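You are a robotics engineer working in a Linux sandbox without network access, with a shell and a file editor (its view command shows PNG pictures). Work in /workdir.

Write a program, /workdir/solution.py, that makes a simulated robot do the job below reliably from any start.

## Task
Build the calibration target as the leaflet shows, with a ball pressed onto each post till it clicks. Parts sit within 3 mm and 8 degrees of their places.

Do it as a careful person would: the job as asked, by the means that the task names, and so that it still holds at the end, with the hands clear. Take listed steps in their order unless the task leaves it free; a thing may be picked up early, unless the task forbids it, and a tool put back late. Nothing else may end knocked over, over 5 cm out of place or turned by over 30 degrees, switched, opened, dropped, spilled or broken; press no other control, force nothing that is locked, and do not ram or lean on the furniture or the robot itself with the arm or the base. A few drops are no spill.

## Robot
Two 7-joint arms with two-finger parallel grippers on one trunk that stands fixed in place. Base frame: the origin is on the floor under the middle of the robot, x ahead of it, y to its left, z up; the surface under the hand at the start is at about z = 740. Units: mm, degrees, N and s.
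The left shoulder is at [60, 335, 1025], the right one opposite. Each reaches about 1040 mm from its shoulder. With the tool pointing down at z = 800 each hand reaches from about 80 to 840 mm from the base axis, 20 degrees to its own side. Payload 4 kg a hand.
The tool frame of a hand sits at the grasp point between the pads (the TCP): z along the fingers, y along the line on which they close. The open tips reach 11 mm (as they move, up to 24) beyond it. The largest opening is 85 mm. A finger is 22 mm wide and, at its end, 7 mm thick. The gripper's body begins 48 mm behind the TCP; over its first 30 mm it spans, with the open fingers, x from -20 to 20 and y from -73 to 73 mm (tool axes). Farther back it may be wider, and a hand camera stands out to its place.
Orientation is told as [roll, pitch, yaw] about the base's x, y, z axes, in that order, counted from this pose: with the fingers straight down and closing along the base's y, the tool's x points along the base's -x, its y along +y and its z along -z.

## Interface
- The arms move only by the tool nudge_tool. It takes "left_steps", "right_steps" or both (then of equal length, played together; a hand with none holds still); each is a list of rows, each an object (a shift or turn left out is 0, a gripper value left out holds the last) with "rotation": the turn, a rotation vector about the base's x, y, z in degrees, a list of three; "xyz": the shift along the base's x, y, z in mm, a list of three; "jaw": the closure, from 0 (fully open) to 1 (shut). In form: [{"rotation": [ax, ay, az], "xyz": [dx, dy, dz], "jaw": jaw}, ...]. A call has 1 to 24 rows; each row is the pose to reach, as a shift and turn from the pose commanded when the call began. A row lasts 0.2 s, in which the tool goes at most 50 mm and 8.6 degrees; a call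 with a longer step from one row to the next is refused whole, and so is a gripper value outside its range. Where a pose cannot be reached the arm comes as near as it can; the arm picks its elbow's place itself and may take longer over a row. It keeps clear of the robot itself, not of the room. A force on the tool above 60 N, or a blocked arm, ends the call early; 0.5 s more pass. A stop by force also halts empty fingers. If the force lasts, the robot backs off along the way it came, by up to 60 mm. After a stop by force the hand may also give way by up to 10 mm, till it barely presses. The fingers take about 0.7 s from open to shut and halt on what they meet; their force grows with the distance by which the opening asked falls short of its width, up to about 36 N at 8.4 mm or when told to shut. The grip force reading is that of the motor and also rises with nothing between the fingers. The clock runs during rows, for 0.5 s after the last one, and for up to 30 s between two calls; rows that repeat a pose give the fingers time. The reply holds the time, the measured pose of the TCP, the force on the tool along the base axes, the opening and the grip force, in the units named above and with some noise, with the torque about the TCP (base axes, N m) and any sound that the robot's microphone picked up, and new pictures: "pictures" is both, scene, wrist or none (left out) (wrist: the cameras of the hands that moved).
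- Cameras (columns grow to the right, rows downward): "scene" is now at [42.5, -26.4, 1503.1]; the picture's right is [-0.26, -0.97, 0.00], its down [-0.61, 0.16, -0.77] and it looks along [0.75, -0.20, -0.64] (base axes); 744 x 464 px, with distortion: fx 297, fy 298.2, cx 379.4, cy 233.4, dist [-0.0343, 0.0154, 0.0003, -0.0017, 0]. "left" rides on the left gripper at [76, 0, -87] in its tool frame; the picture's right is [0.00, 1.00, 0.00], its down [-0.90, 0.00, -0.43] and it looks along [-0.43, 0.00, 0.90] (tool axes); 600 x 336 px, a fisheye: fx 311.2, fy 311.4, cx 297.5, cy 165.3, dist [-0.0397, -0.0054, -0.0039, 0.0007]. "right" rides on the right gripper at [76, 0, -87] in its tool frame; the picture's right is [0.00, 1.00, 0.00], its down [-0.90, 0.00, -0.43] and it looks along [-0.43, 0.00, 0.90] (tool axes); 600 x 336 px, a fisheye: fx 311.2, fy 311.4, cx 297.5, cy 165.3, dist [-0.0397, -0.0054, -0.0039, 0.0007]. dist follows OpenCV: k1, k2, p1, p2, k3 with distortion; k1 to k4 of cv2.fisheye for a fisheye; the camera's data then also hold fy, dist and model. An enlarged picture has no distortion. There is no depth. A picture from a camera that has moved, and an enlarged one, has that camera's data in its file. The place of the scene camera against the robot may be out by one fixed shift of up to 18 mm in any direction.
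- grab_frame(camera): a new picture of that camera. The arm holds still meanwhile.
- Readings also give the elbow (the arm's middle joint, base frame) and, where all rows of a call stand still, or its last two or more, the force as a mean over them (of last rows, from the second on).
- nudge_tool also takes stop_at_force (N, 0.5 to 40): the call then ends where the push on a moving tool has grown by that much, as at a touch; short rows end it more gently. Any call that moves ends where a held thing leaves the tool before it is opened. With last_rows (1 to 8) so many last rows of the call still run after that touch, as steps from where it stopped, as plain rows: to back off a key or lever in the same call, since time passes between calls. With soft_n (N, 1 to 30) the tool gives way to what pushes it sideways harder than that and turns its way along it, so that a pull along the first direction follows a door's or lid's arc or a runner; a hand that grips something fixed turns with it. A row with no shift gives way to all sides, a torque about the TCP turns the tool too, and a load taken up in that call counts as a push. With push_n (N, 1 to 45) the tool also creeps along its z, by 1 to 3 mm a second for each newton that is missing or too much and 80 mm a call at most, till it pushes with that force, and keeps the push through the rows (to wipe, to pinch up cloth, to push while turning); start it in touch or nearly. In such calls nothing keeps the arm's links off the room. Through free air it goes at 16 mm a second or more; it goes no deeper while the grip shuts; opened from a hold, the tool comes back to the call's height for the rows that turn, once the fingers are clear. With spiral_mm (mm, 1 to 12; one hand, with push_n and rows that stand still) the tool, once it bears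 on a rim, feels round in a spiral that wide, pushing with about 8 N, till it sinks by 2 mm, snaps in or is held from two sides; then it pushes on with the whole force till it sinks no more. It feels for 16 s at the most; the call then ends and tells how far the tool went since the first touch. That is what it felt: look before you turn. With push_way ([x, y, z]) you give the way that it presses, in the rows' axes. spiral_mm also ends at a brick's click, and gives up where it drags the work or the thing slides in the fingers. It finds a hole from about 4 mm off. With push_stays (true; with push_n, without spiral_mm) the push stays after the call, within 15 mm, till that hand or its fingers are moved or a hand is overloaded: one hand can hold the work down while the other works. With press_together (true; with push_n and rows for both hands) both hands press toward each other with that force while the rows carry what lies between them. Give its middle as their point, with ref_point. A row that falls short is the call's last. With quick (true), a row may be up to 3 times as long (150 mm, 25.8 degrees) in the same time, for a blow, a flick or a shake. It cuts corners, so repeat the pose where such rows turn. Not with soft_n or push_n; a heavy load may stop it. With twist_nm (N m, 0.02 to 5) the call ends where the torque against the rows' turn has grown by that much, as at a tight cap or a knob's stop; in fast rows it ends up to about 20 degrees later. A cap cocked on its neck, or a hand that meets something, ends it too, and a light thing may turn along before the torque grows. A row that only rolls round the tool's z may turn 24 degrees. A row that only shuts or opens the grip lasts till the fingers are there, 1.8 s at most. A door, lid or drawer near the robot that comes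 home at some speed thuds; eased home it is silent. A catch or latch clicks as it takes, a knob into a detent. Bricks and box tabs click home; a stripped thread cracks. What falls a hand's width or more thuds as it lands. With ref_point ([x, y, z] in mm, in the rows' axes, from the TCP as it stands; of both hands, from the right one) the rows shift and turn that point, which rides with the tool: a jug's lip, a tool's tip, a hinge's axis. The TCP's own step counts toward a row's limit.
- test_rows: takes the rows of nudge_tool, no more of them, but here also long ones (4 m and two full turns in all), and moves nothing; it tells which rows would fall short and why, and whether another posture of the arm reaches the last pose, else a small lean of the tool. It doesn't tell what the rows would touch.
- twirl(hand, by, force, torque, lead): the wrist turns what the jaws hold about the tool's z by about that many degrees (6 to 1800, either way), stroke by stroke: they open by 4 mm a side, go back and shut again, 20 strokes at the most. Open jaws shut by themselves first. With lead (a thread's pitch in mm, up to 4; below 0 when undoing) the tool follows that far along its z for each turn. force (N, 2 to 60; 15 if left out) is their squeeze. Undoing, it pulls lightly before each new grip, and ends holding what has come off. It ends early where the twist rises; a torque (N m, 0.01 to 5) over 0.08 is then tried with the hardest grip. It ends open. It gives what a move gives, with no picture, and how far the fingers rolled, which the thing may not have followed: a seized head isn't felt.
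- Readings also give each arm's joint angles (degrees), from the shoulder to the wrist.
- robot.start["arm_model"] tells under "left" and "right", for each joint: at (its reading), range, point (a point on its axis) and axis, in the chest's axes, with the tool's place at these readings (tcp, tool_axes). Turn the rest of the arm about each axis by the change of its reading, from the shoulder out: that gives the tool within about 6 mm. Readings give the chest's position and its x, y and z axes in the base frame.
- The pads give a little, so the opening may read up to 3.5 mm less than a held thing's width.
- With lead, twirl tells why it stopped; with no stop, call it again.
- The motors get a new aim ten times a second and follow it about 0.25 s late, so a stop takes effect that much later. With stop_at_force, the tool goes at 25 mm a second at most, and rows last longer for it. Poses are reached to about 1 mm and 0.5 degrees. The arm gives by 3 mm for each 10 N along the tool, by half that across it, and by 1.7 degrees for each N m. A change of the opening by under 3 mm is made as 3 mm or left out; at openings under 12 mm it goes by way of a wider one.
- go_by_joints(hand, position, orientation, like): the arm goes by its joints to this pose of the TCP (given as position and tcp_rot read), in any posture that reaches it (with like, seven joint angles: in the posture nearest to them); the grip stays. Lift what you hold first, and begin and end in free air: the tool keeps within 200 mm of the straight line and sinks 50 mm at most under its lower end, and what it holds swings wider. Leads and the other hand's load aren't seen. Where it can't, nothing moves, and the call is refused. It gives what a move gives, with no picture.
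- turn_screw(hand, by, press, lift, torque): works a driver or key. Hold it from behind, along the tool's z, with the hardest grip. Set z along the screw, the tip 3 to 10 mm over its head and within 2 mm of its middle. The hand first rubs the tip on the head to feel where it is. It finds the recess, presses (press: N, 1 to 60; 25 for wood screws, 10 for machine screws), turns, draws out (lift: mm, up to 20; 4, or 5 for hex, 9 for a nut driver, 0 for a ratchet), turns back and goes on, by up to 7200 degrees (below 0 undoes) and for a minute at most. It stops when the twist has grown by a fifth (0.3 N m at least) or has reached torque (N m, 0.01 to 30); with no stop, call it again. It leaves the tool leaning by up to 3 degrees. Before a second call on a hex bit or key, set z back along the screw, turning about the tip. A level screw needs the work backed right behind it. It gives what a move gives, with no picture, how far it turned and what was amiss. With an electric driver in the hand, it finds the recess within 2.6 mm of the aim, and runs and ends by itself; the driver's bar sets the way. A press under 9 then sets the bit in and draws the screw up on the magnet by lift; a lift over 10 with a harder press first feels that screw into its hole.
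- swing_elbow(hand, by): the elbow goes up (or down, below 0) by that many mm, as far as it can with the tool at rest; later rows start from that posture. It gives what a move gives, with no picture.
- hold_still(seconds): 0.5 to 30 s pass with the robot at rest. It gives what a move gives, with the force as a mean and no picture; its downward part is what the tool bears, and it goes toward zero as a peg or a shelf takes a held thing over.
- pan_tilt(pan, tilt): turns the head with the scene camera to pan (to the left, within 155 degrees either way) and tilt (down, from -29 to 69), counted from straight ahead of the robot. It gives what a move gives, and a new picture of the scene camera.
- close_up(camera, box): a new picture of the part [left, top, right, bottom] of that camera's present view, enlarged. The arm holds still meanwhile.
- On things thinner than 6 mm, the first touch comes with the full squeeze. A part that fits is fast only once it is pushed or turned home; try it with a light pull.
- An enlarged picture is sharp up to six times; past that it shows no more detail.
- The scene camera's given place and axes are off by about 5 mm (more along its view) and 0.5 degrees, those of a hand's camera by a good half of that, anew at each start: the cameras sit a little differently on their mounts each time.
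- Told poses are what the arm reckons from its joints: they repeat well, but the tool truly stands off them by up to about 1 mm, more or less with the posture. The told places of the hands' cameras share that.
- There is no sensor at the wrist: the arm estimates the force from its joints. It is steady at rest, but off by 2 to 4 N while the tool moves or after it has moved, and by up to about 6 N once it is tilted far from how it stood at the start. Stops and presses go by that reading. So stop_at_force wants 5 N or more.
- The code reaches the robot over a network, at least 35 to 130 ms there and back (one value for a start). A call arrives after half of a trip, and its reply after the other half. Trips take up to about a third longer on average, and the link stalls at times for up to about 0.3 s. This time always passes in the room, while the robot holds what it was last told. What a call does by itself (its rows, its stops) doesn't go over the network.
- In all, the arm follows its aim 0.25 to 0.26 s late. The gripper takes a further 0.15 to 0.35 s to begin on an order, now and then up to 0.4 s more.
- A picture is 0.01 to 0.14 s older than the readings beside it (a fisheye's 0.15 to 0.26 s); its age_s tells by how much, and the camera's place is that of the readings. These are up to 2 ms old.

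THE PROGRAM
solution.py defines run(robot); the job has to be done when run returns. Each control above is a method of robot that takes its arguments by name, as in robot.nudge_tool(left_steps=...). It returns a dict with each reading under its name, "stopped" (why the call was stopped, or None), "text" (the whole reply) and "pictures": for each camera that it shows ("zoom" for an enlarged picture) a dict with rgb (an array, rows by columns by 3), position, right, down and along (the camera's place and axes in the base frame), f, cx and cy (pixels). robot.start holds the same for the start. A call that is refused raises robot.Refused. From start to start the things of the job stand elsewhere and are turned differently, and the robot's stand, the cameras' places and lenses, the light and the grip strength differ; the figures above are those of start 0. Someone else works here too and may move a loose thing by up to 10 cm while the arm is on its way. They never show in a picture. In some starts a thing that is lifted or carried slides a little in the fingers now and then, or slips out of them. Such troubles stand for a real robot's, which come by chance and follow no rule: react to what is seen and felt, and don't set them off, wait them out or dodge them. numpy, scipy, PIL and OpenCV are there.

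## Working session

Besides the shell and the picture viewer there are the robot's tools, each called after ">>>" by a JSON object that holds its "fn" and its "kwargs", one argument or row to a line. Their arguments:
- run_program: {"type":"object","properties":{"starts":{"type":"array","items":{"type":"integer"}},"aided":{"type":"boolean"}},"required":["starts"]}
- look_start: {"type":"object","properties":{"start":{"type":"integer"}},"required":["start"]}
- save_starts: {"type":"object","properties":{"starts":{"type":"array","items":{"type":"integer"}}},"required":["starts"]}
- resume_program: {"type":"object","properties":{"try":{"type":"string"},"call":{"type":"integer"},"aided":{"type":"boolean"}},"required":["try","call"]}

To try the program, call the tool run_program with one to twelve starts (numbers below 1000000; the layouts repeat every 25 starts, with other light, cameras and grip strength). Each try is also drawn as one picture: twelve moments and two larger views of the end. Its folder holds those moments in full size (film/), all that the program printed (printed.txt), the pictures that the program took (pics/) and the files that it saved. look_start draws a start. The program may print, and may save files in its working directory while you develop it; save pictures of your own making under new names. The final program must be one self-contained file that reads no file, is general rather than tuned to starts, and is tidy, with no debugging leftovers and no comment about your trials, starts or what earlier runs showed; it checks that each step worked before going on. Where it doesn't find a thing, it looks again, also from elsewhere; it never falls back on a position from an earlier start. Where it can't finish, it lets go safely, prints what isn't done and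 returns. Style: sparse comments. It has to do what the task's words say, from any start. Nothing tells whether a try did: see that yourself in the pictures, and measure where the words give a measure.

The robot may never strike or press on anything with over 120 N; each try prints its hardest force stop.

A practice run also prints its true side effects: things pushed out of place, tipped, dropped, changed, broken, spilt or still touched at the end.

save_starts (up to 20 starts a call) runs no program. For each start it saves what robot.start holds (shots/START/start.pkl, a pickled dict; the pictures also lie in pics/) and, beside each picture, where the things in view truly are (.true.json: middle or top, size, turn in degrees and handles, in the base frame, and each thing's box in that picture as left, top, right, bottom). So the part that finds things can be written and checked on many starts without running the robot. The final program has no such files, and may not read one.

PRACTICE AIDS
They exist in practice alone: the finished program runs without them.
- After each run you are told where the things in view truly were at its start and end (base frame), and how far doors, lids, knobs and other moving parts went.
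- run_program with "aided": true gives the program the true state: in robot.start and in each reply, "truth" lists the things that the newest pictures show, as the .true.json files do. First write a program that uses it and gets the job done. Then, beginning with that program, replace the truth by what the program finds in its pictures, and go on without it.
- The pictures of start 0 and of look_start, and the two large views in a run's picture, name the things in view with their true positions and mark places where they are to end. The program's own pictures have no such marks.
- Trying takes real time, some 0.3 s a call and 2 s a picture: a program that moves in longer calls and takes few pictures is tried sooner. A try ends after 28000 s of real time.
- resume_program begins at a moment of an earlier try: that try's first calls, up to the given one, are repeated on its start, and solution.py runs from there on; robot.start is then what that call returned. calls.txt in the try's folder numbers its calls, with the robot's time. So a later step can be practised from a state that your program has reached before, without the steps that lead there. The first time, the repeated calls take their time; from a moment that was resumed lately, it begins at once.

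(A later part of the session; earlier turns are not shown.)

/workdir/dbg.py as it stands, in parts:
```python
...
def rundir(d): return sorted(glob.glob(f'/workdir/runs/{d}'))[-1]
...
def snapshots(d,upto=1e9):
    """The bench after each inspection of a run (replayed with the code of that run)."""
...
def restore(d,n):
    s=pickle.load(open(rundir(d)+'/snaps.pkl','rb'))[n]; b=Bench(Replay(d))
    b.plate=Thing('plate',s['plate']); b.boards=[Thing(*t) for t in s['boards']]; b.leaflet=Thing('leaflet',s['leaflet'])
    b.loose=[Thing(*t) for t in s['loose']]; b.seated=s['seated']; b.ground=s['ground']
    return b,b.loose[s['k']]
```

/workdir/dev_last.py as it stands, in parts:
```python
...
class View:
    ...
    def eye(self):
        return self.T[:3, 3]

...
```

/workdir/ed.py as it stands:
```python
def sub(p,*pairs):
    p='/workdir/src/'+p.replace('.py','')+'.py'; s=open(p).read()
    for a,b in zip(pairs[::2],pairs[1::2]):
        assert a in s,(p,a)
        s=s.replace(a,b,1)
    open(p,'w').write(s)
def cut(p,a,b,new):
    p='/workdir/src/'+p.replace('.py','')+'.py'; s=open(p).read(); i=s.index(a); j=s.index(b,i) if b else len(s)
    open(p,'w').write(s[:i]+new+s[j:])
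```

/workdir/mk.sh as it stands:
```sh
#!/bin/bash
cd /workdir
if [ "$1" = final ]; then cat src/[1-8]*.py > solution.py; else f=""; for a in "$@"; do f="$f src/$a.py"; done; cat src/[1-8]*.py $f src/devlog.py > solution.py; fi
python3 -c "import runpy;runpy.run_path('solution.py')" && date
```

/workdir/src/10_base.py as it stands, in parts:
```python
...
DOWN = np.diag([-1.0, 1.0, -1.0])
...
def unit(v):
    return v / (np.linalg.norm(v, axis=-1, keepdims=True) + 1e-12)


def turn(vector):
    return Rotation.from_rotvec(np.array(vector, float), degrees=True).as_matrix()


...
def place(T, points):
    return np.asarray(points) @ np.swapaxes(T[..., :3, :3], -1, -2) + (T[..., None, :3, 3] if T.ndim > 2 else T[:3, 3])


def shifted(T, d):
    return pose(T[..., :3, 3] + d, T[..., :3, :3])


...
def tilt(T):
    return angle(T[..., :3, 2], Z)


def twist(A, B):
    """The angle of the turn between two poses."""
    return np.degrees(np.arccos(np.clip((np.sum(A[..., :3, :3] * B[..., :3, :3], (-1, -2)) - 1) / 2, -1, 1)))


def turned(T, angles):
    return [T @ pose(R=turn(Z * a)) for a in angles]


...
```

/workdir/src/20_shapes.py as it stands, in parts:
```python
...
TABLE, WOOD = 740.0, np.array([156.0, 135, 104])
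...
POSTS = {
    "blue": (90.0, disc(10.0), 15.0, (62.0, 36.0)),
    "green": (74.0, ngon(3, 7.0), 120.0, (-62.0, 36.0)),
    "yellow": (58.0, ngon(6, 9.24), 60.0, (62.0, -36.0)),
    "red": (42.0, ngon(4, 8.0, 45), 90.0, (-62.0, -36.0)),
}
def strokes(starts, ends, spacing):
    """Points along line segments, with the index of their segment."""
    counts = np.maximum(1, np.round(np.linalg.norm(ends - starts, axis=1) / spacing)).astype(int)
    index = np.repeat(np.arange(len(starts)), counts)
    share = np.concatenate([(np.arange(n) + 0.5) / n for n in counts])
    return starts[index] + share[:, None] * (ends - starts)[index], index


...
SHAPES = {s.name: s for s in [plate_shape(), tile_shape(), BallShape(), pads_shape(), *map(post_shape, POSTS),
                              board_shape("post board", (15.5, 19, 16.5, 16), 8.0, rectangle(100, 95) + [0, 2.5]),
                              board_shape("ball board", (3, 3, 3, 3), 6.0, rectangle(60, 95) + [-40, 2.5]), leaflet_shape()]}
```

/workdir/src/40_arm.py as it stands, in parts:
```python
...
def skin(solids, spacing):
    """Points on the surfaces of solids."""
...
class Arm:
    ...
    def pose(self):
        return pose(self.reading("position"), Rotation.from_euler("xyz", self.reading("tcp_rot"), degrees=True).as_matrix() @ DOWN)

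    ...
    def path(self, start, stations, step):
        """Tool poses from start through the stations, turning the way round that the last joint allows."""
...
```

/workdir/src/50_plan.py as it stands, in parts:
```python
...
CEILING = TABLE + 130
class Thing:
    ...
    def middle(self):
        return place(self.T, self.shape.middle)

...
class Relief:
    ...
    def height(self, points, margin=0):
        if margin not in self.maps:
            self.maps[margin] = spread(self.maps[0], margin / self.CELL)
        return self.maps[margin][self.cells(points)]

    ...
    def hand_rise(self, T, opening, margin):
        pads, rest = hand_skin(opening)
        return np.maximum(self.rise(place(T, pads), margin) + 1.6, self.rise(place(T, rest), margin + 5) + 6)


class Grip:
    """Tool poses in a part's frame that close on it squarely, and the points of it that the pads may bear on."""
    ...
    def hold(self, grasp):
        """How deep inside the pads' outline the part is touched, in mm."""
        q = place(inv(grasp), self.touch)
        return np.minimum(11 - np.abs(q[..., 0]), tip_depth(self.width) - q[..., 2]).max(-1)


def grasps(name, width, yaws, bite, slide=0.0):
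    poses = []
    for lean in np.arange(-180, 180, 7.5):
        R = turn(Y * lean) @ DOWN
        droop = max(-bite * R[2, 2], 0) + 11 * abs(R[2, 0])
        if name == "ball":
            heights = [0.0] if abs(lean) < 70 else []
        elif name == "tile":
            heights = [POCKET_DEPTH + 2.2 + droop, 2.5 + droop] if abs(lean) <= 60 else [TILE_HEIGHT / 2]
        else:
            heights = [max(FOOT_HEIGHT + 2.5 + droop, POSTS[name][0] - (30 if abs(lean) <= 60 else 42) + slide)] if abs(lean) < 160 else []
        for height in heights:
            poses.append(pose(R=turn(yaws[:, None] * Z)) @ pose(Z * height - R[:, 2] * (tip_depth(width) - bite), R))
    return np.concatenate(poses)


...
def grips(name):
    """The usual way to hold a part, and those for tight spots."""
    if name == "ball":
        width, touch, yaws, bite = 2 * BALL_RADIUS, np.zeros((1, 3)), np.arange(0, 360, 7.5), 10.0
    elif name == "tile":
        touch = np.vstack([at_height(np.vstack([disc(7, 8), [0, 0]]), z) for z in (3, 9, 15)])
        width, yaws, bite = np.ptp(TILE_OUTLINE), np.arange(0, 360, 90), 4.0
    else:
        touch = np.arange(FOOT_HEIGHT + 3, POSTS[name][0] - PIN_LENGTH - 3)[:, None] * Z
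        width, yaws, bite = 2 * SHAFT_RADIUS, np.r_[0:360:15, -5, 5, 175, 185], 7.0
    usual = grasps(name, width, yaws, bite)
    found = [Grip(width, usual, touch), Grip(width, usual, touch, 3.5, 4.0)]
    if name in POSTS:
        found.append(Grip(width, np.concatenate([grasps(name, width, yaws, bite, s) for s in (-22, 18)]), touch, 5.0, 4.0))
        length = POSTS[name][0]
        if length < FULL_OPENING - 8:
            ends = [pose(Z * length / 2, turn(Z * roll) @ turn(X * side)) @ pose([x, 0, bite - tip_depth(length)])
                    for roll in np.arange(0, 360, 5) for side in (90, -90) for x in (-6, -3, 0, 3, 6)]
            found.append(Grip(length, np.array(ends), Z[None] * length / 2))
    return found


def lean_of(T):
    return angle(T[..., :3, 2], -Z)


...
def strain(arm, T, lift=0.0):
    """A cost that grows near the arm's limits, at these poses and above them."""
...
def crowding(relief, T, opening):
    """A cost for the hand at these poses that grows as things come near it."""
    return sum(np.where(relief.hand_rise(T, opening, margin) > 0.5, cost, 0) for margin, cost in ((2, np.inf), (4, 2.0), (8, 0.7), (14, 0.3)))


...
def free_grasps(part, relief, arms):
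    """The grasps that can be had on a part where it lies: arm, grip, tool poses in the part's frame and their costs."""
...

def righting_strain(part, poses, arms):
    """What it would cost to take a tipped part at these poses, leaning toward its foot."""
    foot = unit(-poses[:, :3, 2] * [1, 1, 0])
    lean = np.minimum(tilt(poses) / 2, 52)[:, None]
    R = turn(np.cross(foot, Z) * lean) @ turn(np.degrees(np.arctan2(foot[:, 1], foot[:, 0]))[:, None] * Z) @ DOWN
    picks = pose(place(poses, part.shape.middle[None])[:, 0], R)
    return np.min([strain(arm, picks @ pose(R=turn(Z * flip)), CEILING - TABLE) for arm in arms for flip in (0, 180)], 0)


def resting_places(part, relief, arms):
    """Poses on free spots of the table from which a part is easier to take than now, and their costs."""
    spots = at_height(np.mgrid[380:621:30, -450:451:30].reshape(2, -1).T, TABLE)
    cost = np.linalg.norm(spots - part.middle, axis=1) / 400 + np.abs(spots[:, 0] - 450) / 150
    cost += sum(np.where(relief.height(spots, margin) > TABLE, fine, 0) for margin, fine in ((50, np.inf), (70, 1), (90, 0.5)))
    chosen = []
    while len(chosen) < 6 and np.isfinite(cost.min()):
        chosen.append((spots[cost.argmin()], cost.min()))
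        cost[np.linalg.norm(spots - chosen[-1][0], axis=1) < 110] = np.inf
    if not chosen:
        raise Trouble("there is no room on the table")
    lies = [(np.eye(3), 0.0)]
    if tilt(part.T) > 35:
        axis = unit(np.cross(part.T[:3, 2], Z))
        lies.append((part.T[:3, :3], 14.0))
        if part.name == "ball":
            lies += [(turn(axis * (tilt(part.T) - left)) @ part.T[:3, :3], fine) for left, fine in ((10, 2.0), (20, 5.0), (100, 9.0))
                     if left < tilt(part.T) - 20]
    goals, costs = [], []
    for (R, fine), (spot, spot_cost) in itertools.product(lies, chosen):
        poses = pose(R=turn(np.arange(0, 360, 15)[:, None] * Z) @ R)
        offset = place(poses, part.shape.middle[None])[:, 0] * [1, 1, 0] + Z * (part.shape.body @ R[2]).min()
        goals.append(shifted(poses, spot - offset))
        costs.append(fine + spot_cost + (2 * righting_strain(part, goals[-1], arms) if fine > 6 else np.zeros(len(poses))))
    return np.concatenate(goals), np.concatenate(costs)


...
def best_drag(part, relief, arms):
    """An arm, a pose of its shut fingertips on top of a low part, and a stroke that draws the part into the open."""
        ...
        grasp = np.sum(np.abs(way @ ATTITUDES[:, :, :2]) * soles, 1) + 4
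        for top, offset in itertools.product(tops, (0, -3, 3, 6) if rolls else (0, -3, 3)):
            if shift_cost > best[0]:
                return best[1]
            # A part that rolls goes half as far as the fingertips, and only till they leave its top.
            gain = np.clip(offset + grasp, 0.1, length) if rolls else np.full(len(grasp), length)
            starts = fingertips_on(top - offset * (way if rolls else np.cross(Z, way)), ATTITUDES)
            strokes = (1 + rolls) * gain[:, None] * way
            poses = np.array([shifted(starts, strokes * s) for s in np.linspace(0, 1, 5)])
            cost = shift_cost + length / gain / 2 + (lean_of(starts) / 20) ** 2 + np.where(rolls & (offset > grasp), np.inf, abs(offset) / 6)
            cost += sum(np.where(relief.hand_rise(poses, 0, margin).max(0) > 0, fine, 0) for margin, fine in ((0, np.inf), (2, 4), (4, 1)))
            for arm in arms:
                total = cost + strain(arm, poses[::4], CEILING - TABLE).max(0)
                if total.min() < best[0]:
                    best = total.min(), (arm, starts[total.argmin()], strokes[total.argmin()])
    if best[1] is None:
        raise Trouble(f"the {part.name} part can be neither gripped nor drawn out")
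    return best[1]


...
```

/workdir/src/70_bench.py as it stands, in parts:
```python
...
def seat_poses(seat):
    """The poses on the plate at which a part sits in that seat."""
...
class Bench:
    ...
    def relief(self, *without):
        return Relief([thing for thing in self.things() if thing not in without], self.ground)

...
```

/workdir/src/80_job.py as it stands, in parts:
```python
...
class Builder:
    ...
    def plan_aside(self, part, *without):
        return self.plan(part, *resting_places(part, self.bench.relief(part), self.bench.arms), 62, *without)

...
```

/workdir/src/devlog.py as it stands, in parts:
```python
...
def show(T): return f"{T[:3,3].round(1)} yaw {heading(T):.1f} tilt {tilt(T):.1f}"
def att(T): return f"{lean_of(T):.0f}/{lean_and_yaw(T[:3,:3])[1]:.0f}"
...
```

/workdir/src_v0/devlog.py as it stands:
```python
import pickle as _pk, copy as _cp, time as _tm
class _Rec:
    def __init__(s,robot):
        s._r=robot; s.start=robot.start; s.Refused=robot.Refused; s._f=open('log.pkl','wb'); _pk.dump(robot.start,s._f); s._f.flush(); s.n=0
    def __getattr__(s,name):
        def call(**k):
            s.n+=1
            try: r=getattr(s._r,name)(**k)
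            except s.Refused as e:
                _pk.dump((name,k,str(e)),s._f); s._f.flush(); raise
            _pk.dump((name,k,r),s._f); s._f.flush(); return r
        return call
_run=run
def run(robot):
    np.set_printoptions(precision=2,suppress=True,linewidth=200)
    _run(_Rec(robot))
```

View /workdir/runs/020_start6/film.png

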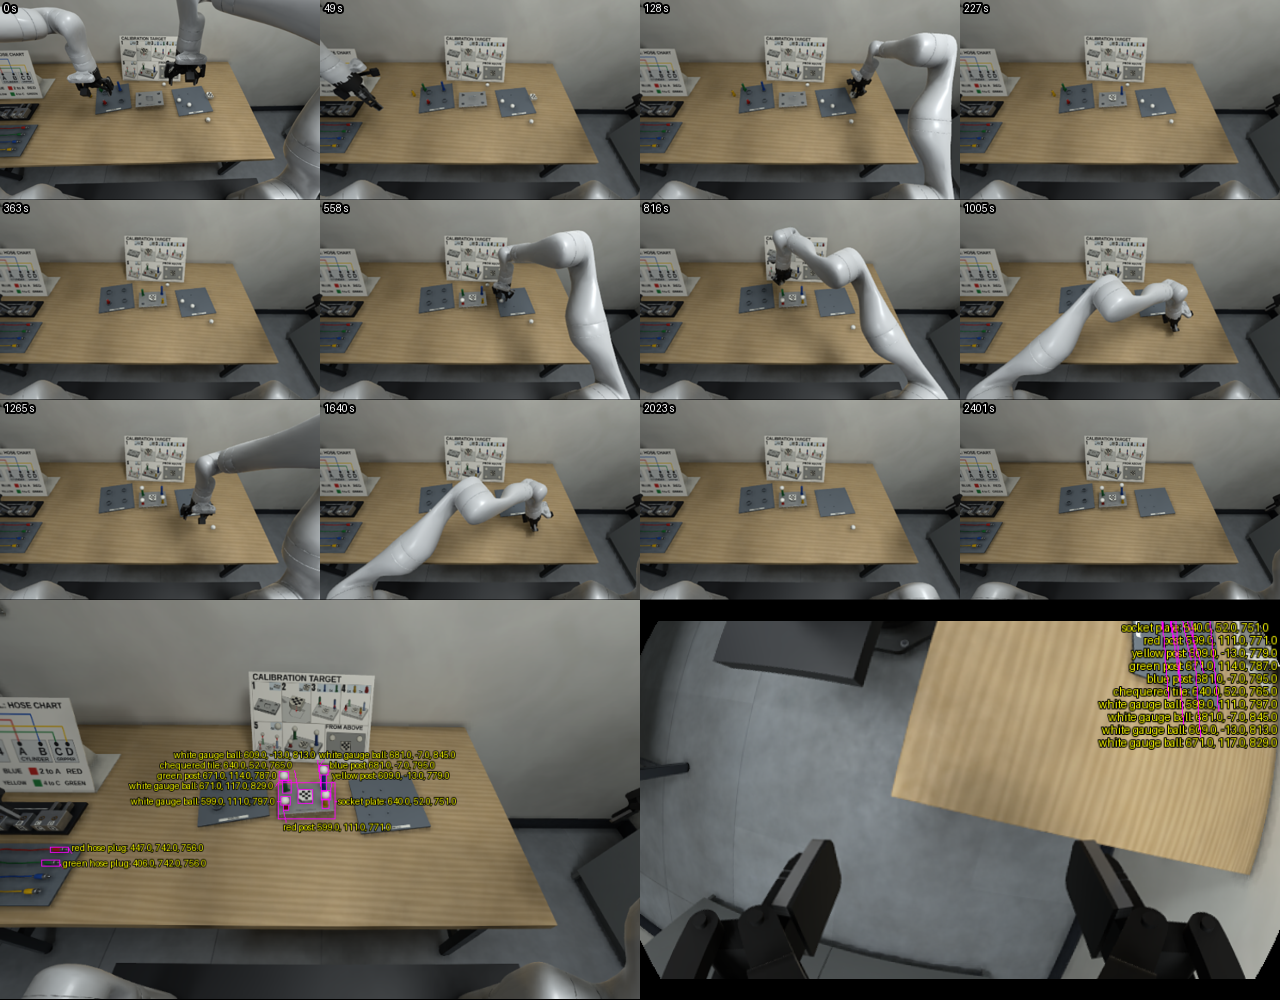

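```bash
cd /workdir && cat > t10.py <<'E'
exec(open('dbg.py').read())
d=sys.argv[1]
if not os.path.exists(rundir(d)+'/snaps.pkl'): print(list(snapshots(d,int(sys.argv[2]))))
E
time python3 t10.py 020_start6 630 | tail -1; cat > t11.py <<'E'
exec(open('dbg.py').read())
b,part=restore('020_start6',619); B=Builder(b)
print(show(part.T),part.T[:3,2])
P=pose(R=turn(np.arange(0,360,15)[:,None]*Z)@part.T[:3,:3]); P[:,:3,3]=part.T[:3,3]
print(righting_strain(part,P,b.arms))
for arm,grip,held,c in free_grasps(part,b.relief(),b.arms):
    W=part.T@held; ok=np.isfinite(c)
    after=np.degrees(np.arccos(-held[:,2,2]))
    k=np.where(ok)[0]; k=k[np.argsort(after[k])[:5]]
    print(arm.name,grip.opening,[(att(W[i]),round(after[i]),round(c[i],1),held[i,2,1].round(2)) for i in k])
E
python3 t11.py
```

```text
[50, 98, 146, 195, 244, 297, 358, 419, 466, 513, 572, 619]
[ 440.  -301.   753.9] yaw 140.0 tilt 104.0 [ 0.74 -0.62 -0.24]
[0.01 0.57 1.49 2.15 2.22 1.6  0.59 0.   0.   0.   0.   0.42 0.66  inf  inf  inf  inf  inf  inf 0.97 0.   0.   0.   0.  ]
left 43.0 [('60/50', 97, 9.1, -0.97), ('53/50', 98, 7.9, -0.97), ('45/-130', 100, 7.2, 0.97), ('45/50', 100, 7.2, -0.97), ('38/50', 101, 6.8, -0.97)]
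right 43.0 [('68/-40', 37, 7.3, 0.0), ('60/-40', 44, 5.0, 0.0), ('60/-33', 45, 5.7, -0.13), ('60/-48', 45, 4.2, 0.13), ('60/-25', 46, 6.7, -0.25)]
left 35.0 [('60/50', 97, 15.1, -0.97), ('53/50', 98, 13.9, -0.97), ('45/-130', 100, 13.2, 0.97), ('45/50', 100, 13.2, -0.97), ('38/50', 101, 12.8, -0.97)]
right 35.0 [('68/-40', 37, 13.3, 0.0), ('60/-40', 44, 11.0, 0.0), ('60/-33', 45, 11.7, -0.13), ('60/-48', 45, 10.2, 0.13), ('60/-25', 46, 12.7, -0.25)]
real	0m53.297s
user	0m54.026s
sys	0m0.668s
```

```bash
cd /workdir && cat > /tmp/e.py <<'E'
exec(open('ed.py').read())
sub('50_plan','''    if name in POSTS:
        found.append(Grip(width, np.concatenate([grasps(name''','''    if name == "ball":
        found.append(Grip(width, np.concatenate([grasps(name, width, yaws, shallow) for shallow in (7.0, 4.5)]), touch, cost=1.0))
    if name in POSTS:
        found.append(Grip(width, np.concatenate([grasps(name''',
'''    return np.concatenate(goals), np.concatenate(costs)
''','''    goals, costs = np.concatenate(goals), np.concatenate(costs)
    unchanged = (np.linalg.norm(goals[:, :3, 3] - part.T[:3, 3], axis=1) < 50) & (twist(goals, part.T) < 30)
    return goals[~unchanged], costs[~unchanged]
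''')
E
python3 /tmp/e.py; cat > t12.py <<'E'
# chain of plans from random lying/tipped poses
exec(open('dbg.py').read())
d,n,seat,count,seed=sys.argv[1],int(sys.argv[2]),sys.argv[3],int(sys.argv[4]),int(sys.argv[5])
rng=np.random.default_rng(seed)
def lie(name):
    sh=SHAPES[name]
    if name=='ball': return turn(Y*rng.choice([104,106,134,172,0]))
    if name=='tile': return np.eye(3)
    foot=POSTS[name][1]; flat=turn(Z*-np.degrees(np.arctan2(*(foot[0]+foot[1])[::-1])))
    t={'blue':92.3,'green':90,'yellow':93,'red':92}[name]
    return turn(Y*t)@flat
hist=collections.Counter()
for k in range(count):
    b,part=restore(d,n); B=Builder(b); R=b.relief(part)
    while True:
        Rm=turn(Z*rng.uniform(0,360))@lie(part.name); p=np.array([rng.uniform(330,850),rng.uniform(-560,520),0.])
        T=pose(p-Rm@part.shape.middle,Rm); body=place(T,skin(part.shape.cover,4.0)); h=R.height(body,0)
        if h.max()>TABLE+20 or R.height(p,40)>TABLE+150: continue
        if h.max()>h.min() and not (h.max()==TABLE+9 and (h>TABLE).mean()>.7): continue
        T=shifted(T,Z*(h.max()-place(T,part.shape.body)[:,2].min())); break
    part.T=T; log=[]; t0=time.time(); first=(part.middle.round().tolist(),round(tilt(T)),round(np.degrees(np.arctan2(T[1,2],T[0,2]))))
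    for step in range(8):
        goals=b.plate.T@seat_poses(seat)
        plan=B.plan(part,goals,0.,35) if tilt(part.T)<35 else None
        if plan: log.append(f'insert {plan.cost:.0f}'); break
        plan=B.plan_aside(part)
        if plan:
            log.append(f'{plan.arm.name[0]}{plan.cost:.0f} {att(part.T@plan.grasp)}>{lean_of(plan.goal@plan.grasp):.0f} h{plan.grip.hold(plan.grasp):.0f} t{tilt(plan.goal):.0f}')
            part.T=plan.goal
            if part.name=='ball' and tilt(part.T)<25: part.T=pose(part.T[:3,3]*[1,1,0]+Z*752)
            continue
        try: a,S,s=best_drag(part,b.relief(part),b.arms)
        except Trouble: log.append('STUCK'); break
        rolls=part.name=='ball' or (part.name=='blue' and abs(unit(s)@part.T[:3,2])<.5)
        part.T=shifted(part.T,s/(1+rolls)); log.append(f'drag {s[:2].round()}')
    hist[len(log) if 'insert' in log[-1] else 'fail']+=1
    print(first,' | '.join(log),round(time.time()-t0),flush=True)
print(hist)
E
(python3 t12.py 020_start6 619 'blue ball' 40 1 > o1.txt 2>&1 &  python3 t12.py 020_start6 98 blue 30 1 > o2.txt 2>&1; wait); cat o1.txt o2.txt
```

```text
([405.0, 465.0, 754.0], 172, -176) l16 8/177>8 h10 t172 | l15 8/147>8 h10 t172 | l15 8/117>8 h10 t172 | l15 8/147>8 h10 t172 | l15 8/117>8 h10 t172 | l15 8/147>8 h10 t172 | l15 8/117>8 h10 t172 | l15 8/147>8 h10 t172 16
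([344.0, 254.0, 754.0], 172, 147) r16 8/-3>8 h10 t172 | l14 53/-93>19 h7 t100 | l11 53/72>38 h4 t10 | insert 1 11
([501.0, 292.0, 754.0], 134, -166) r11 23/21>12 h10 t100 | l10 45/89>45 h4 t10 | insert 1 7
([400.0, -125.0, 755.0], 104, 109) r12 53/-71>42 h4 t10 | insert 1 5
([466.0, 250.0, 754.0], 134, 73) l11 23/-114>12 h10 t100 | l9 60/58>30 h7 t10 | insert 1 7
([840.0, 479.0, 754.0], 134, 101) l18 23/168>23 h10 t134 | r11 23/123>12 h10 t100 | r9 60/-49>30 h7 t10 | insert 1 8
([611.0, -261.0, 763.0], 134, -99) r11 23/-92>12 h10 t100 | r11 53/-69>38 h4 t10 | insert 1 6
([598.0, -435.0, 755.0], 106, 58) r13 45/58>51 h5 t10 | insert 1 2
([734.0, 102.0, 752.0], 0, 0) insert 2 0
([605.0, -64.0, 754.0], 134, -30) l16 0/-82>0 h10 t134 | r11 23/-37>12 h10 t100 | l11 53/30>38 h5 t10 | insert 1 5
([663.0, 361.0, 764.0], 104, 22) l16 0/-173>0 h10 t104 | r11 53/-38>42 h5 t10 | insert 1 4
([767.0, -10.0, 752.0], 0, 0) insert 2 0
([722.0, -400.0, 755.0], 106, -176) r13 45/-176>51 h5 t10 | insert 1 2
([739.0, -353.0, 755.0], 104, -65) r16 0/70>0 h10 t104 | r13 38/-50>46 h7 t20 | insert 1 3
([429.0, -472.0, 754.0], 172, -71) r15 8/-124>8 h10 t172 | r15 8/-146>8 h10 t172 | r15 8/-116>8 h10 t172 | r15 8/-146>8 h10 t172 | r15 8/-116>8 h10 t172 | r15 8/-146>8 h10 t172 | r15 8/-116>8 h10 t172 | r15 8/-146>8 h10 t172 11
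([786.0, -50.0, 754.0], 172, -52) r18 23/173>23 h9 t172 | r13 45/-37>27 h8 t100 | l9 60/53>30 h7 t10 | insert 1 8
([334.0, 137.0, 752.0], 0, 0) insert 1 1
([477.0, -328.0, 754.0], 134, -101) r11 30/87>6 h9 t100 | r12 38/-56>43 h7 t20 | insert 1 6
([749.0, 481.0, 752.0], 0, 0) insert 1 1
([795.0, -103.0, 755.0], 104, 54) r17 15/-163>15 h10 t104 | l11 68/84>27 h6 t10 | insert 1 5
([343.0, 167.0, 754.0], 134, -148) r12 15/32>19 h10 t100 | r11 53/-58>38 h4 t10 | insert 1 8
([790.0, 153.0, 752.0], 0, 0) insert 2 0
([759.0, -382.0, 755.0], 106, -61) r16 8/119>8 h10 t106 | r15 8/-121>8 h10 t106 | r15 8/-151>8 h10 t106 | r15 8/-16>8 h10 t106 | r15 8/-91>8 h10 t106 | r15 8/-166>8 h10 t106 | r15 8/-121>8 h10 t106 | r15 8/-151>8 h10 t106 15
([495.0, 187.0, 755.0], 104, 135) l15 38/-45>56 h4 t10 | insert 1 5
([333.0, -277.0, 754.0], 134, 64) l11 23/-116>12 h10 t100 | l9 60/34>30 h7 t10 | insert 1 6
([385.0, 124.0, 755.0], 106, 152) r16 0/-43>0 h10 t106 | l10 60/77>36 h7 t10 | insert 1 7
([659.0, 315.0, 763.0], 172, -48) l16 8/-145>8 h10 t172 | r13 53/117>19 h7 t100 | l11 60/42>30 h7 t10 | insert 1 9
([432.0, 516.0, 752.0], 0, 0) insert 1 1
([464.0, -481.0, 754.0], 134, 88) r11 23/-100>12 h10 t100 | l10 60/73>30 h7 t10 | insert 1 6
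([693.0, -421.0, 752.0], 0, 0) insert 1 1
([549.0, 158.0, 754.0], 172, 135) l15 45/-45>27 h8 t100 | r11 68/-105>23 h6 t10 | insert 1 8
([767.0, 225.0, 764.0], 106, 164) l14 45/-16>51 h4 t10 | insert 1 3
([563.0, -163.0, 763.0], 134, 131) l11 23/124>12 h10 t100 | r11 45/-49>45 h5 t10 | insert 1 8
([478.0, -221.0, 755.0], 104, 40) r14 38/-140>56 h4 t10 | insert 1 5
([630.0, 489.0, 755.0], 106, 113) l16 0/-105>0 h10 t106 | l15 0/-90>0 h10 t106 | l15 8/113>8 h10 t106 | l15 0/-90>0 h10 t106 | l15 8/113>8 h10 t106 | l15 0/-90>0 h10 t106 | l15 8/113>8 h10 t106 | l15 0/-90>0 h10 t106 15
([725.0, 85.0, 755.0], 104, -81) l21 8/-179>8 h5 t104 | l11 53/69>42 h4 t10 | insert 1 6
([441.0, -417.0, 755.0], 104, 28) r13 45/-152>49 h5 t10 | insert 1 4
([408.0, 482.0, 754.0], 172, -83) l14 53/97>19 h7 t100 | r9 60/-83>30 h7 t10 | insert 1 5
([484.0, 355.0, 754.0], 134, 145) l12 15/145>19 h10 t100 | l13 30/100>50 h7 t20 | insert 1 6
([428.0, -136.0, 752.0], 0, 0) insert 1 1
Counter({3: 16, 1: 8, 2: 7, 4: 5, 'fail': 4})
([824.0, -404.0, 749.0], 92, -176) r11 32/-176>60 h5 t0 | insert 1 1
([492.0, -103.0, 749.0], 92, -18) r11 40/-18>53 h3 t0 | insert 1 2
([543.0, 34.0, 749.0], 92, -62) r11 33/-61>60 h3 t0 | insert 1 2
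([400.0, -125.0, 749.0], 92, 163) l13 32/163>60 h5 t0 | insert 1 2
([466.0, 250.0, 749.0], 92, 73) l8 62/73>30 h5 t0 | insert 1 1
([582.0, 499.0, 749.0], 92, 101) l15 2/101>2 h7 t92 | l15 5/86>5 h7 t92 | l15 5/116>5 h7 t92 | l15 5/86>5 h7 t92 | l15 5/116>5 h7 t92 | l15 5/86>5 h7 t92 | l15 5/116>5 h7 t92 | l15 5/86>5 h7 t92 5
([414.0, 488.0, 749.0], 92, 100) l15 5/100>5 h7 t92 | l15 5/115>5 h7 t92 | l15 5/85>5 h7 t92 | l15 5/115>5 h7 t92 | l15 5/85>5 h7 t92 | l15 5/115>5 h7 t92 | l16 2/-95>2 h7 t92 | l10 32/55>60 h5 t0 5
([390.0, 113.0, 749.0], 92, -174) r13 33/-173>60 h3 t0 | insert 1 2
([605.0, -64.0, 749.0], 92, 14) l22 13/14>13 h7 t92 | r8 55/-31>38 h5 t0 | insert 1 2
([465.0, 347.0, 749.0], 92, -147) r10 32/-147>60 h5 t0 | insert 2 1
([430.0, 307.0, 749.0], 92, -77) r7 62/-77>30 h5 t0 | insert 2 1
([372.0, 364.0, 749.0], 92, 69) l10 32/69>60 h5 t0 | insert 2 1
([334.0, 137.0, 749.0], 92, 99) r15 2/-81>2 h7 t92 | l8 62/84>30 h5 t0 | insert 1 2
([662.0, 309.0, 758.0], 92, 77) l18 14/-103>14 h4 t92 | l8 55/32>38 h5 t0 | insert 1 2
([408.0, -39.0, 749.0], 92, -13) r9 47/-13>45 h4 t0 | insert 1 2
([790.0, 153.0, 749.0], 92, -62) l18 20/118>20 h5 t92 | l10 47/73>45 h4 t0 | insert 1 2
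([363.0, 332.0, 749.0], 92, -61) r7 62/-61>30 h5 t0 | insert 1 2
([423.0, -132.0, 749.0], 92, -111) l12 33/-110>60 h3 t0 | insert 1 2
([466.0, -105.0, 749.0], 92, 2) r11 32/-178>60 h5 t0 | insert 1 2
([464.0, 264.0, 749.0], 92, 26) l9 40/26>53 h4 t0 | insert 2 1
([397.0, -154.0, 749.0], 92, -109) l13 33/-108>60 h3 t0 | insert 1 2
([676.0, -68.0, 749.0], 92, 152) l15 32/-28>60 h5 t0 | insert 1 2
([436.0, -253.0, 749.0], 92, 40) l10 48/38>45 h3 t0 | insert 1 2
([493.0, 63.0, 749.0], 92, 113) l10 62/113>30 h5 t0 | insert 1 2
([733.0, 294.0, 758.0], 92, -10) l16 5/170>5 h7 t92 | r7 62/-55>30 h5 t0 | insert 1 2
([590.0, -477.0, 749.0], 92, -112) r15 2/68>2 h7 t92 | r15 2/-97>2 h7 t92 | r16 2/-67>2 h7 t92 | r16 2/-97>2 h7 t92 | r16 2/113>2 h7 t92 | r16 2/83>2 h7 t92 | r16 2/113>2 h7 t92 | r16 2/83>2 h7 t92 5
([441.0, -417.0, 749.0], 92, 176) r16 5/176>5 h7 t92 | r16 5/-109>5 h7 t92 | r16 5/-64>5 h7 t92 | r16 2/-94>2 h7 t92 | r16 2/-49>2 h7 t92 | r16 5/-79>5 h7 t92 | r16 5/-109>5 h7 t92 | r16 5/-64>5 h7 t92 4
([603.0, -399.0, 749.0], 92, -83) r16 2/-83>2 h7 t92 | r15 5/-83>5 h7 t92 | r15 5/-113>5 h7 t92 | r15 5/-83>5 h7 t92 | r15 5/-113>5 h7 t92 | r15 5/-83>5 h7 t92 | r15 5/-113>5 h7 t92 | r15 5/-83>5 h7 t92 3
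([395.0, 232.0, 749.0], 92, -55) r7 62/-55>30 h5 t0 | insert 1 1
([533.0, 493.0, 749.0], 92, -57) l10 47/-57>45 h4 t0 | insert 2 1
Counter({2: 20, 'fail': 5, 3: 5})
```

```bash
cd /workdir && cat > t13.py <<'E'
exec(open('dbg.py').read())
def test(n,p,t,way):
    b,part=restore('020_start6',n); B=Builder(b)
    Rm=turn(Z*way)@turn(Y*t); T=pose(np.array(p)-Rm@part.shape.middle,Rm); part.T=shifted(T,Z*(TABLE-place(T,part.shape.body)[:,2].min()))
    for it in range(2):
        goals,costs=resting_places(part,b.relief(part),b.arms)
        plan=B.plan(part,goals,costs,62)
        better=tilt(goals)<tilt(part.T)-15
        r=B.plan(part,goals[better],costs[better],62)
        print(part.middle.round(),round(np.degrees(np.arctan2(part.T[1,2],part.T[0,2]))),'proxy',righting_strain(part,part.T[None],b.arms),'right',r and (round(r.cost,1),r.arm.name,att(part.T@r.grasp),att(r.goal@r.grasp),r.goal[:3,3].round(),r.grip.hold(r.grasp).round(1)))
        part.T=plan.goal
    print(np.unique(place(goals,part.shape.middle[None])[:,0,:2].round(),axis=0).tolist())
test(98,(582,499,0),92.3,101)
test(98,(590,-477,0),92.3,-112)
test(619,(405,465,0),172,-176)
test(619,(759,-382,0),106,-61)
test(619,(630,489,0),106,113)
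E
python3 t13.py
```

```text
[582. 499. 749.] 101 proxy [0.] right None
[470. 450. 749.] 86 proxy [0.] right None
[[410.0, -150.0], [440.0, -30.0], [440.0, 90.0], [440.0, 210.0], [440.0, 330.0], [440.0, 450.0]]
[ 590. -477.  749.] -112 proxy [0.] right None
[ 470. -450.  749.] -97 proxy [0.] right None
[[380.0, -330.0], [410.0, -210.0], [440.0, -450.0], [440.0, -60.0], [440.0, 60.0], [560.0, -450.0]]
[405. 465. 754.] -176 proxy [inf] right None
[440. 450. 754.] 124 proxy [0.] right (20.4, 'left', '15/-56', '57/64', array([440., 210., 755.]), 7.0)
[[410.0, -150.0], [440.0, -30.0], [440.0, 90.0], [440.0, 210.0], [440.0, 330.0], [440.0, 450.0]]
[ 759. -382.  755.] -61 proxy [inf] right None
[ 470. -420.  755.] -76 proxy [0.] right None
[[410.0, -180.0], [440.0, -420.0], [440.0, -300.0], [440.0, -60.0], [440.0, 60.0], [560.0, -450.0]]
[630. 489. 755.] 113 proxy [0.] right None
[470. 450. 755.] 98 proxy [0.] right None
[[410.0, -150.0], [440.0, -30.0], [440.0, 90.0], [440.0, 210.0], [440.0, 330.0], [440.0, 450.0]]
```

```bash
cd /workdir && cat > /tmp/e.py <<'E'
exec(open('ed.py').read())
cut('50_plan','def righting_strain(','def resting_places(','''def righting_cost(part, poses, relief, arms):
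    """About what it would cost to take a tipped part at these poses, leaning toward its foot."""
    foot = unit(-poses[:, :3, 2] * [1, 1, 0])
    lean = np.minimum(tilt(poses) / 2 + 8, 56)[:, None]
    R = turn(np.cross(foot, Z) * lean) @ turn(np.degrees(np.arctan2(foot[:, 1], foot[:, 0]))[:, None] * Z) @ DOWN
    picks = pose(place(poses, part.shape.middle[None])[:, 0] - 18 * R[:, :, 2] + 4 * Z, R)
    return np.min([strain(arm, T, CEILING - TABLE) + crowding(relief, T, 40) for arm in arms for T in turned(picks, (0, 180))], 0)


''')
sub('50_plan','2 * righting_strain(part, goals[-1], arms)','2 * righting_cost(part, goals[-1], relief, arms)','lies.append((part.T[:3, :3], 14.0))','lies.append((part.T[:3, :3], 17.0))')
E
python3 /tmp/e.py; (python3 t12.py 020_start6 619 'blue ball' 40 1 > o1.txt 2>&1 &  python3 t12.py 020_start6 98 blue 60 1 > o2.txt 2>&1; wait); grep -v "^([^)]*) insert" o1.txt; cat o2.txt
```

```text
Still running in the background as job /tmp/bash_jobs.1000/4ba9efece1ab (pid 5496).
```

```bash
cd /workdir && grep -v "^([^)]*) insert" o1.txt; cat o2.txt; ps aux | grep t12
```

```text
([405.0, 465.0, 754.0], 172, -176) l19 8/-131>8 h10 t172 | l14 45/64>27 h8 t100 | l9 60/64>30 h7 t10 | insert 1 10
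([344.0, 254.0, 754.0], 172, 147) r19 8/177>8 h10 t172 | l14 45/72>27 h8 t100 | l9 60/72>30 h7 t10 | insert 1 10
([501.0, 292.0, 754.0], 134, -166) r12 23/14>12 h10 t100 | l9 60/74>30 h7 t10 | insert 1 7
([400.0, -125.0, 755.0], 104, 109) r12 53/-71>42 h4 t10 | insert 1 6
([466.0, 250.0, 754.0], 134, 73) l11 23/66>12 h10 t100 | l9 60/58>30 h7 t10 | insert 1 7
([840.0, 479.0, 754.0], 134, 101) l21 23/168>23 h10 t134 | r11 23/123>12 h10 t100 | r9 60/-49>30 h7 t10 | insert 1 9
([611.0, -261.0, 763.0], 134, -99) r11 30/88>6 h9 t100 | r9 60/-54>30 h7 t10 | insert 1 7
([598.0, -435.0, 755.0], 106, 58) r13 45/58>51 h5 t10 | insert 1 5
([605.0, -64.0, 754.0], 134, -30) l19 0/-82>0 h10 t134 | l11 15/135>19 h10 t100 | r9 60/-60>30 h7 t10 | insert 1 9
([663.0, 361.0, 764.0], 104, 22) l19 8/157>8 h10 t104 | r9 60/-53>34 h7 t10 | insert 1 7
([722.0, -400.0, 755.0], 106, -176) r13 45/-176>51 h5 t10 | insert 1 4
([739.0, -353.0, 755.0], 104, -65) r19 0/-42>0 h10 t104 | r10 60/-35>34 h7 t10 | insert 1 7
([429.0, -472.0, 754.0], 172, -71) r19 8/176>8 h10 t172 | r14 53/-41>19 h9 t100 | l9 60/49>30 h7 t10 | insert 1 10
([786.0, -50.0, 754.0], 172, -52) r21 23/-7>23 h9 t172 | r13 53/-52>19 h9 t100 | l9 60/53>30 h7 t10 | insert 1 9
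([477.0, -328.0, 754.0], 134, -101) r12 23/-93>12 h10 t100 | r9 60/-41>30 h7 t10 | insert 1 7
([795.0, -103.0, 755.0], 104, 54) r20 15/-163>15 h10 t104 | l10 60/69>34 h7 t10 | insert 1 6
([343.0, 167.0, 754.0], 134, -148) r12 15/32>19 h10 t100 | l9 60/77>30 h7 t10 | insert 1 7
([759.0, -382.0, 755.0], 106, -61) r20 8/127>8 h10 t106 | l10 60/44>36 h7 t10 | insert 1 5
([495.0, 187.0, 755.0], 104, 135) l15 38/-45>56 h4 t10 | insert 1 3
([333.0, -277.0, 754.0], 134, 64) l11 23/64>12 h10 t100 | l9 60/34>30 h7 t10 | insert 1 4
([385.0, 124.0, 755.0], 106, 152) r19 0/-58>0 h10 t106 | l10 60/62>36 h7 t10 | insert 1 4
([659.0, 315.0, 763.0], 172, -48) l19 23/-48>49 h7 t100 | l9 60/57>30 h7 t10 | insert 1 6
([464.0, -481.0, 754.0], 134, 88) r12 30/-100>6 h9 t100 | l9 60/73>30 h7 t10 | insert 1 6
([549.0, 158.0, 754.0], 172, 135) l16 45/-45>27 h8 t100 | l9 60/60>30 h7 t10 | insert 1 8
([767.0, 225.0, 764.0], 106, 164) l14 45/-16>51 h4 t10 | insert 1 5
([563.0, -163.0, 763.0], 134, 131) l12 23/124>12 h10 t100 | l9 60/56>30 h7 t10 | insert 1 8
([478.0, -221.0, 755.0], 104, 40) r14 38/-140>56 h4 t10 | insert 1 5
([630.0, 489.0, 755.0], 106, 113) l19 8/158>8 h10 t106 | l10 60/68>36 h7 t10 | insert 1 7
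([725.0, 85.0, 755.0], 104, -81) l24 8/-179>8 h5 t104 | r10 60/-66>34 h7 t10 | insert 1 6
([441.0, -417.0, 755.0], 104, 28) r13 45/-152>49 h5 t10 | insert 1 4
([408.0, 482.0, 754.0], 172, -83) r14 45/97>27 h8 t100 | l9 60/52>30 h7 t10 | insert 1 7
([484.0, 355.0, 754.0], 134, 145) l12 15/145>19 h10 t100 | l9 60/85>30 h7 t10 | insert 1 8
Counter({3: 19, 1: 8, 2: 7, 4: 6})
([824.0, -404.0, 749.0], 92, -176) r11 32/-176>60 h5 t0 | insert 1 1
([492.0, -103.0, 749.0], 92, -18) r11 40/-18>53 h3 t0 | insert 1 2
([543.0, 34.0, 749.0], 92, -62) r11 33/-61>60 h3 t0 | insert 1 2
([400.0, -125.0, 749.0], 92, 163) l13 32/163>60 h5 t0 | insert 1 2
([466.0, 250.0, 749.0], 92, 73) l8 62/73>30 h5 t0 | insert 1 2
([582.0, 499.0, 749.0], 92, 101) drag [-25.  -5.] | drag [-25.  -5.] | drag [-25.  -5.] | drag [-25.  -5.] | drag [-25.  -5.] | drag [-25.  -5.] | drag [-25.  -5.] | drag [-25.  -5.] 276
([414.0, 488.0, 749.0], 92, 100) drag [25.  4.] | drag [25.  4.] | drag [25.  4.] | drag [-3. 15.] | drag [  3. -15.] | drag [-3. 15.] | drag [  3. -15.] | drag [-3. 15.] 149
([390.0, 113.0, 749.0], 92, -174) r13 33/-173>60 h3 t0 | insert 1 2
([605.0, -64.0, 749.0], 92, 14) drag [-73. -18.] | r20 33/-164>60 h4 t0 | insert 1 16
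([465.0, 347.0, 749.0], 92, -147) r10 32/-147>60 h5 t0 | insert 2 2
([430.0, 307.0, 749.0], 92, -77) r7 62/-77>30 h5 t0 | insert 2 2
([372.0, 364.0, 749.0], 92, 69) l10 32/69>60 h5 t0 | insert 2 1
([334.0, 137.0, 749.0], 92, 99) r18 32/-81>60 h5 t0 | insert 1 2
([662.0, 309.0, 758.0], 92, 77) drag [ -3. -15.] | l11 33/79>60 h3 t0 | insert 2 6
([408.0, -39.0, 749.0], 92, -13) r9 47/-13>45 h4 t0 | insert 1 2
([790.0, 153.0, 749.0], 92, -62) drag [-19. -10.] | drag [-19. -10.] | drag [-19. -10.] | drag [-19. -10.] | drag [-19. -10.] | drag [  7. -13.] | drag [-7. 13.] | drag [  7. -13.] 143
([363.0, 332.0, 749.0], 92, -61) r7 62/-61>30 h5 t0 | insert 1 2
([423.0, -132.0, 749.0], 92, -111) l12 33/-110>60 h3 t0 | insert 1 2
([466.0, -105.0, 749.0], 92, 2) r11 32/-178>60 h5 t0 | insert 1 2
([464.0, 264.0, 749.0], 92, 26) l9 40/26>53 h4 t0 | insert 2 2
([397.0, -154.0, 749.0], 92, -109) l13 33/-108>60 h3 t0 | insert 1 2
([676.0, -68.0, 749.0], 92, 152) l15 32/-28>60 h5 t0 | insert 1 2
([436.0, -253.0, 749.0], 92, 40) l10 48/38>45 h3 t0 | insert 1 2
([493.0, 63.0, 749.0], 92, 113) l10 62/113>30 h5 t0 | insert 1 2
([733.0, 294.0, 758.0], 92, -10) drag [-30.   5.] | drag [-15.   3.] | drag [15. -3.] | drag [-15.   3.] | drag [15. -3.] | drag [-15.   3.] | drag [15. -3.] | drag [-15.   3.] 52
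([590.0, -477.0, 749.0], 92, -112) drag [-23.   9.] | drag [-23.   9.] | drag [-23.   9.] | drag [-23.   9.] | drag [-23.   9.] | drag [-23.   9.] | drag [-23.   9.] | drag [-23.   9.] 152
([441.0, -417.0, 749.0], 92, 176) drag [15. -1.] | drag [-15.   1.] | drag [15. -1.] | drag [-15.   1.] | drag [15. -1.] | drag [-15.   1.] | drag [15. -1.] | drag [-15.   1.] 192
agent     5727  0.0  0.0   4320  2660 ?        S    09:31   0:00 grep t12
```

```bash
cd /workdir && pkill -f t12.py; cat > /tmp/e.py <<'E'
exec(open('ed.py').read())
sub('50_plan','- 18 * R[:, :, 2] + 4 * Z','- 18 * R[:, :, 2] + 10 * Z')
cut('50_plan','            poses = np.array([shifted(starts, strokes * s)','    if best[1] is None:','''            poses = np.array([shifted(starts, strokes * s) for s in np.linspace(0, 1, 5)])
            cost = shift_cost + length / gain / 2 + (lean_of(starts) / 20) ** 2 + np.where(rolls & (offset > grasp), np.inf, abs(offset) / 6)
            for arm in arms:
                total = cost + strain(arm, poses[::4], CEILING - TABLE).max(0)
                hopeful = np.argsort(total)[:min(np.sum(total < best[0]), 60)]
                total = total[hopeful] + sum(np.where(relief.hand_rise(poses[:, hopeful], 0, margin).max(0) > 0, fine, 0)
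                                             for margin, fine in ((0, np.inf), (2, 4), (4, 1)))
                if total.min(initial=np.inf) < best[0]:
                    best = total.min(), (arm, starts[hopeful[total.argmin()]], strokes[hopeful[total.argmin()]])
''')
E
python3 /tmp/e.py; (timeout 550 python3 t12.py 020_start6 146 green 60 2 > o1.txt 2>&1 &  timeout 550 python3 t12.py 020_start6 98 blue 70 1 > o2.txt 2>&1; wait); grep -v "^([^)]*) [^|]* | insert" o1.txt o2.txt
```

```text
o1.txt:([386.0, -447.0, 747.0], 90, -110) r21 0/-110>0 h5 t90 | r9 45/-80>45 h4 t0 | insert 1 3
o1.txt:([790.0, 174.0, 747.0], 90, 73) l26 10/163>10 h4 t90 | l8 53/43>38 h4 t0 | insert 1 2
o1.txt:([639.0, 371.0, 756.0], 90, -174) l20 0/-174>0 h5 t90 | l8 60/96>30 h4 t0 | insert 1 2
o1.txt:([619.0, -515.0, 747.0], 90, -112) r20 0/-112>0 h5 t90 | r8 60/-52>30 h4 t0 | insert 1 3
o1.txt:([484.0, -549.0, 747.0], 90, 5) r26 20/-85>20 h4 t90 | l8 60/65>30 h4 t0 | insert 1 2
o1.txt:([387.0, -498.0, 747.0], 90, -62) r20 0/-62>0 h5 t90 | r8 53/-32>38 h4 t0 | insert 1 3
o1.txt:([334.0, -400.0, 747.0], 90, -172) r21 15/-172>15 h4 t90 | l10 60/98>30 h4 t0 | insert 3 2
o1.txt:([789.0, -439.0, 747.0], 90, -95) r25 9/-95>9 h3 t90 | r8 60/-35>30 h4 t0 | insert 1 2
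o1.txt:([453.0, -478.0, 747.0], 90, -103) r20 0/-103>0 h5 t90 | r8 60/-58>30 h4 t0 | insert 1 3
o1.txt:([468.0, -547.0, 747.0], 90, -96) r21 15/-96>15 h4 t90 | r8 60/-36>30 h4 t0 | insert 1 2
o1.txt:([827.0, -376.0, 747.0], 90, -39) r22 23/-39>23 h4 t90 | l8 60/51>30 h4 t0 | insert 1 3
o1.txt:([831.0, 507.0, 747.0], 90, -4) l22 23/176>23 h4 t90 | r9 60/-94>30 h4 t0 | insert 1 2
o1.txt:([413.0, -282.0, 747.0], 90, -138) r20 8/-138>8 h5 t90 | r8 60/-78>30 h4 t0 | insert 1 3
o1.txt:([445.0, 405.0, 747.0], 90, 158) l20 0/158>0 h5 t90 | l8 60/83>30 h4 t0 | insert 1 2
o1.txt:Counter({2: 46, 3: 14})
o2.txt:([582.0, 499.0, 749.0], 92, 101) l19 2/-79>2 h7 t92 | l8 55/56>38 h5 t0 | insert 2 2
o2.txt:([414.0, 488.0, 749.0], 92, 100) l19 5/100>5 h7 t92 | l8 62/70>30 h5 t0 | insert 1 3
o2.txt:([605.0, -64.0, 749.0], 92, 14) r25 13/-166>13 h7 t92 | l7 62/44>30 h5 t0 | insert 1 3
o2.txt:([662.0, 309.0, 758.0], 92, 77) l21 14/-103>14 h4 t92 | l8 62/62>30 h5 t0 | insert 2 2
o2.txt:([790.0, 153.0, 749.0], 92, -62) l22 20/-62>20 h5 t92 | r7 62/-77>30 h5 t0 | insert 2 2
o2.txt:([733.0, 294.0, 758.0], 92, -10) l19 5/170>5 h7 t92 | r7 62/-55>30 h5 t0 | insert 1 2
o2.txt:([590.0, -477.0, 749.0], 92, -112) r19 2/-112>2 h7 t92 | r8 55/-52>38 h5 t0 | insert 1 3
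o2.txt:([441.0, -417.0, 749.0], 92, 176) r19 5/176>5 h7 t92 | r8 55/-64>38 h5 t0 | insert 1 2
o2.txt:([603.0, -399.0, 749.0], 92, -83) r19 2/97>2 h7 t92 | r8 55/-38>38 h5 t0 | insert 1 3
o2.txt:([536.0, 456.0, 749.0], 92, 111) l19 5/111>5 h7 t92 | l8 55/66>38 h5 t0 | insert 2 2
o2.txt:([412.0, 468.0, 749.0], 92, -155) l19 5/-155>5 h7 t92 | r7 62/-80>30 h5 t0 | insert 1 2
o2.txt:([474.0, -415.0, 749.0], 92, -102) r19 2/-102>2 h7 t92 | r8 55/-57>38 h5 t0 | insert 1 3
o2.txt:([818.0, -536.0, 749.0], 92, -56) r23 21/-57>21 h4 t92 | l8 55/34>38 h5 t0 | insert 1 2
o2.txt:([465.0, -275.0, 749.0], 92, -144) drag [-15.  20.] | l29 11/36>11 h3 t92 | r8 55/-54>38 h5 t0 | insert 1 4
o2.txt:([645.0, -523.0, 749.0], 92, -126) r19 5/-126>5 h7 t92 | r8 55/-51>38 h5 t0 | insert 1 2
o2.txt:([340.0, -472.0, 749.0], 92, 139) r20 13/-41>13 h6 t92 | l8 55/79>38 h5 t0 | insert 2 1
o2.txt:([495.0, -537.0, 749.0], 92, -42) r21 14/-41>14 h4 t92 | l8 62/33>30 h5 t0 | insert 1 2
o2.txt:([362.0, -460.0, 749.0], 92, -63) r20 10/-63>10 h6 t92 | r8 55/-33>38 h5 t0 | insert 1 2
o2.txt:([548.0, -471.0, 749.0], 92, -45) r19 2/135>2 h7 t92 | l7 62/45>30 h5 t0 | insert 1 2
o2.txt:([654.0, -434.0, 749.0], 92, -26) r19 2/154>2 h7 t92 | l9 47/79>45 h4 t0 | insert 2 2
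o2.txt:([651.0, -525.0, 749.0], 92, -133) r19 5/-133>5 h7 t92 | r8 55/-58>38 h5 t0 | insert 1 2
o2.txt:([364.0, -380.0, 749.0], 92, -88) l21 20/92>20 h5 t92 | r8 55/-73>38 h5 t0 | insert 1 2
o2.txt:([360.0, 131.0, 749.0], 92, 132) r19 2/-48>2 h7 t92 | l7 62/72>30 h5 t0 | insert 1 2
o2.txt:Counter({2: 47, 3: 22, 4: 1})
```

```bash
cd /workdir && (timeout 280 python3 t12.py 020_start6 195 yellow 60 3 > o1.txt 2>&1 &  timeout 280 python3 t12.py 020_start6 244 red 60 4 > o2.txt 2>&1; wait); grep -v "^([^)]*) [^|]* | insert" o1.txt o2.txt | grep -v "^[^)]*) [^|]* | [^|]* | insert";  timeout 200 python3 t12.py 020_start6 50 tile 80 5 | grep -v ") insert"; ./mk.sh
```

```text
o1.txt:Counter({2: 47, 3: 13})
o2.txt:([719.0, 83.0, 748.0], 92, 123) drag [15.  1.] | l21 10/123>10 h4 t92 | l8 62/63>30 h4 t0 | insert 1 4
o2.txt:([812.0, -202.0, 748.0], 92, 89) drag [-35.  36.] | r23 14/-91>14 h4 t92 | l8 62/59>30 h4 t0 | insert 1 4
o2.txt:Counter({3: 41, 2: 17, 4: 2})
([837.0, 409.0, 749.0], 0, 0) l4 23/157>23 h8 t0 | insert 2 0
([784.0, -540.0, 749.0], 0, 0) r6 38/-38>38 h9 t0 | insert 2 0
([815.0, -467.0, 749.0], 0, 0) r3 15/-175>15 h10 t0 | insert 2 0
([844.0, -357.0, 749.0], 0, 0) r4 23/-152>23 h8 t0 | insert 2 0
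([813.0, 401.0, 749.0], 0, 0) l3 15/-147>15 h10 t0 | insert 2 1
([738.0, 456.0, 749.0], 0, 0) drag [ 0. 15.] | insert 2 3
([814.0, -315.0, 749.0], 0, 0) r3 15/-174>15 h10 t0 | insert 2 0
([844.0, -236.0, 749.0], 0, 0) r10 23/167>23 h7 t0 | insert 2 0
Counter({1: 72, 2: 8})
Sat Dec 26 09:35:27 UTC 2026
```

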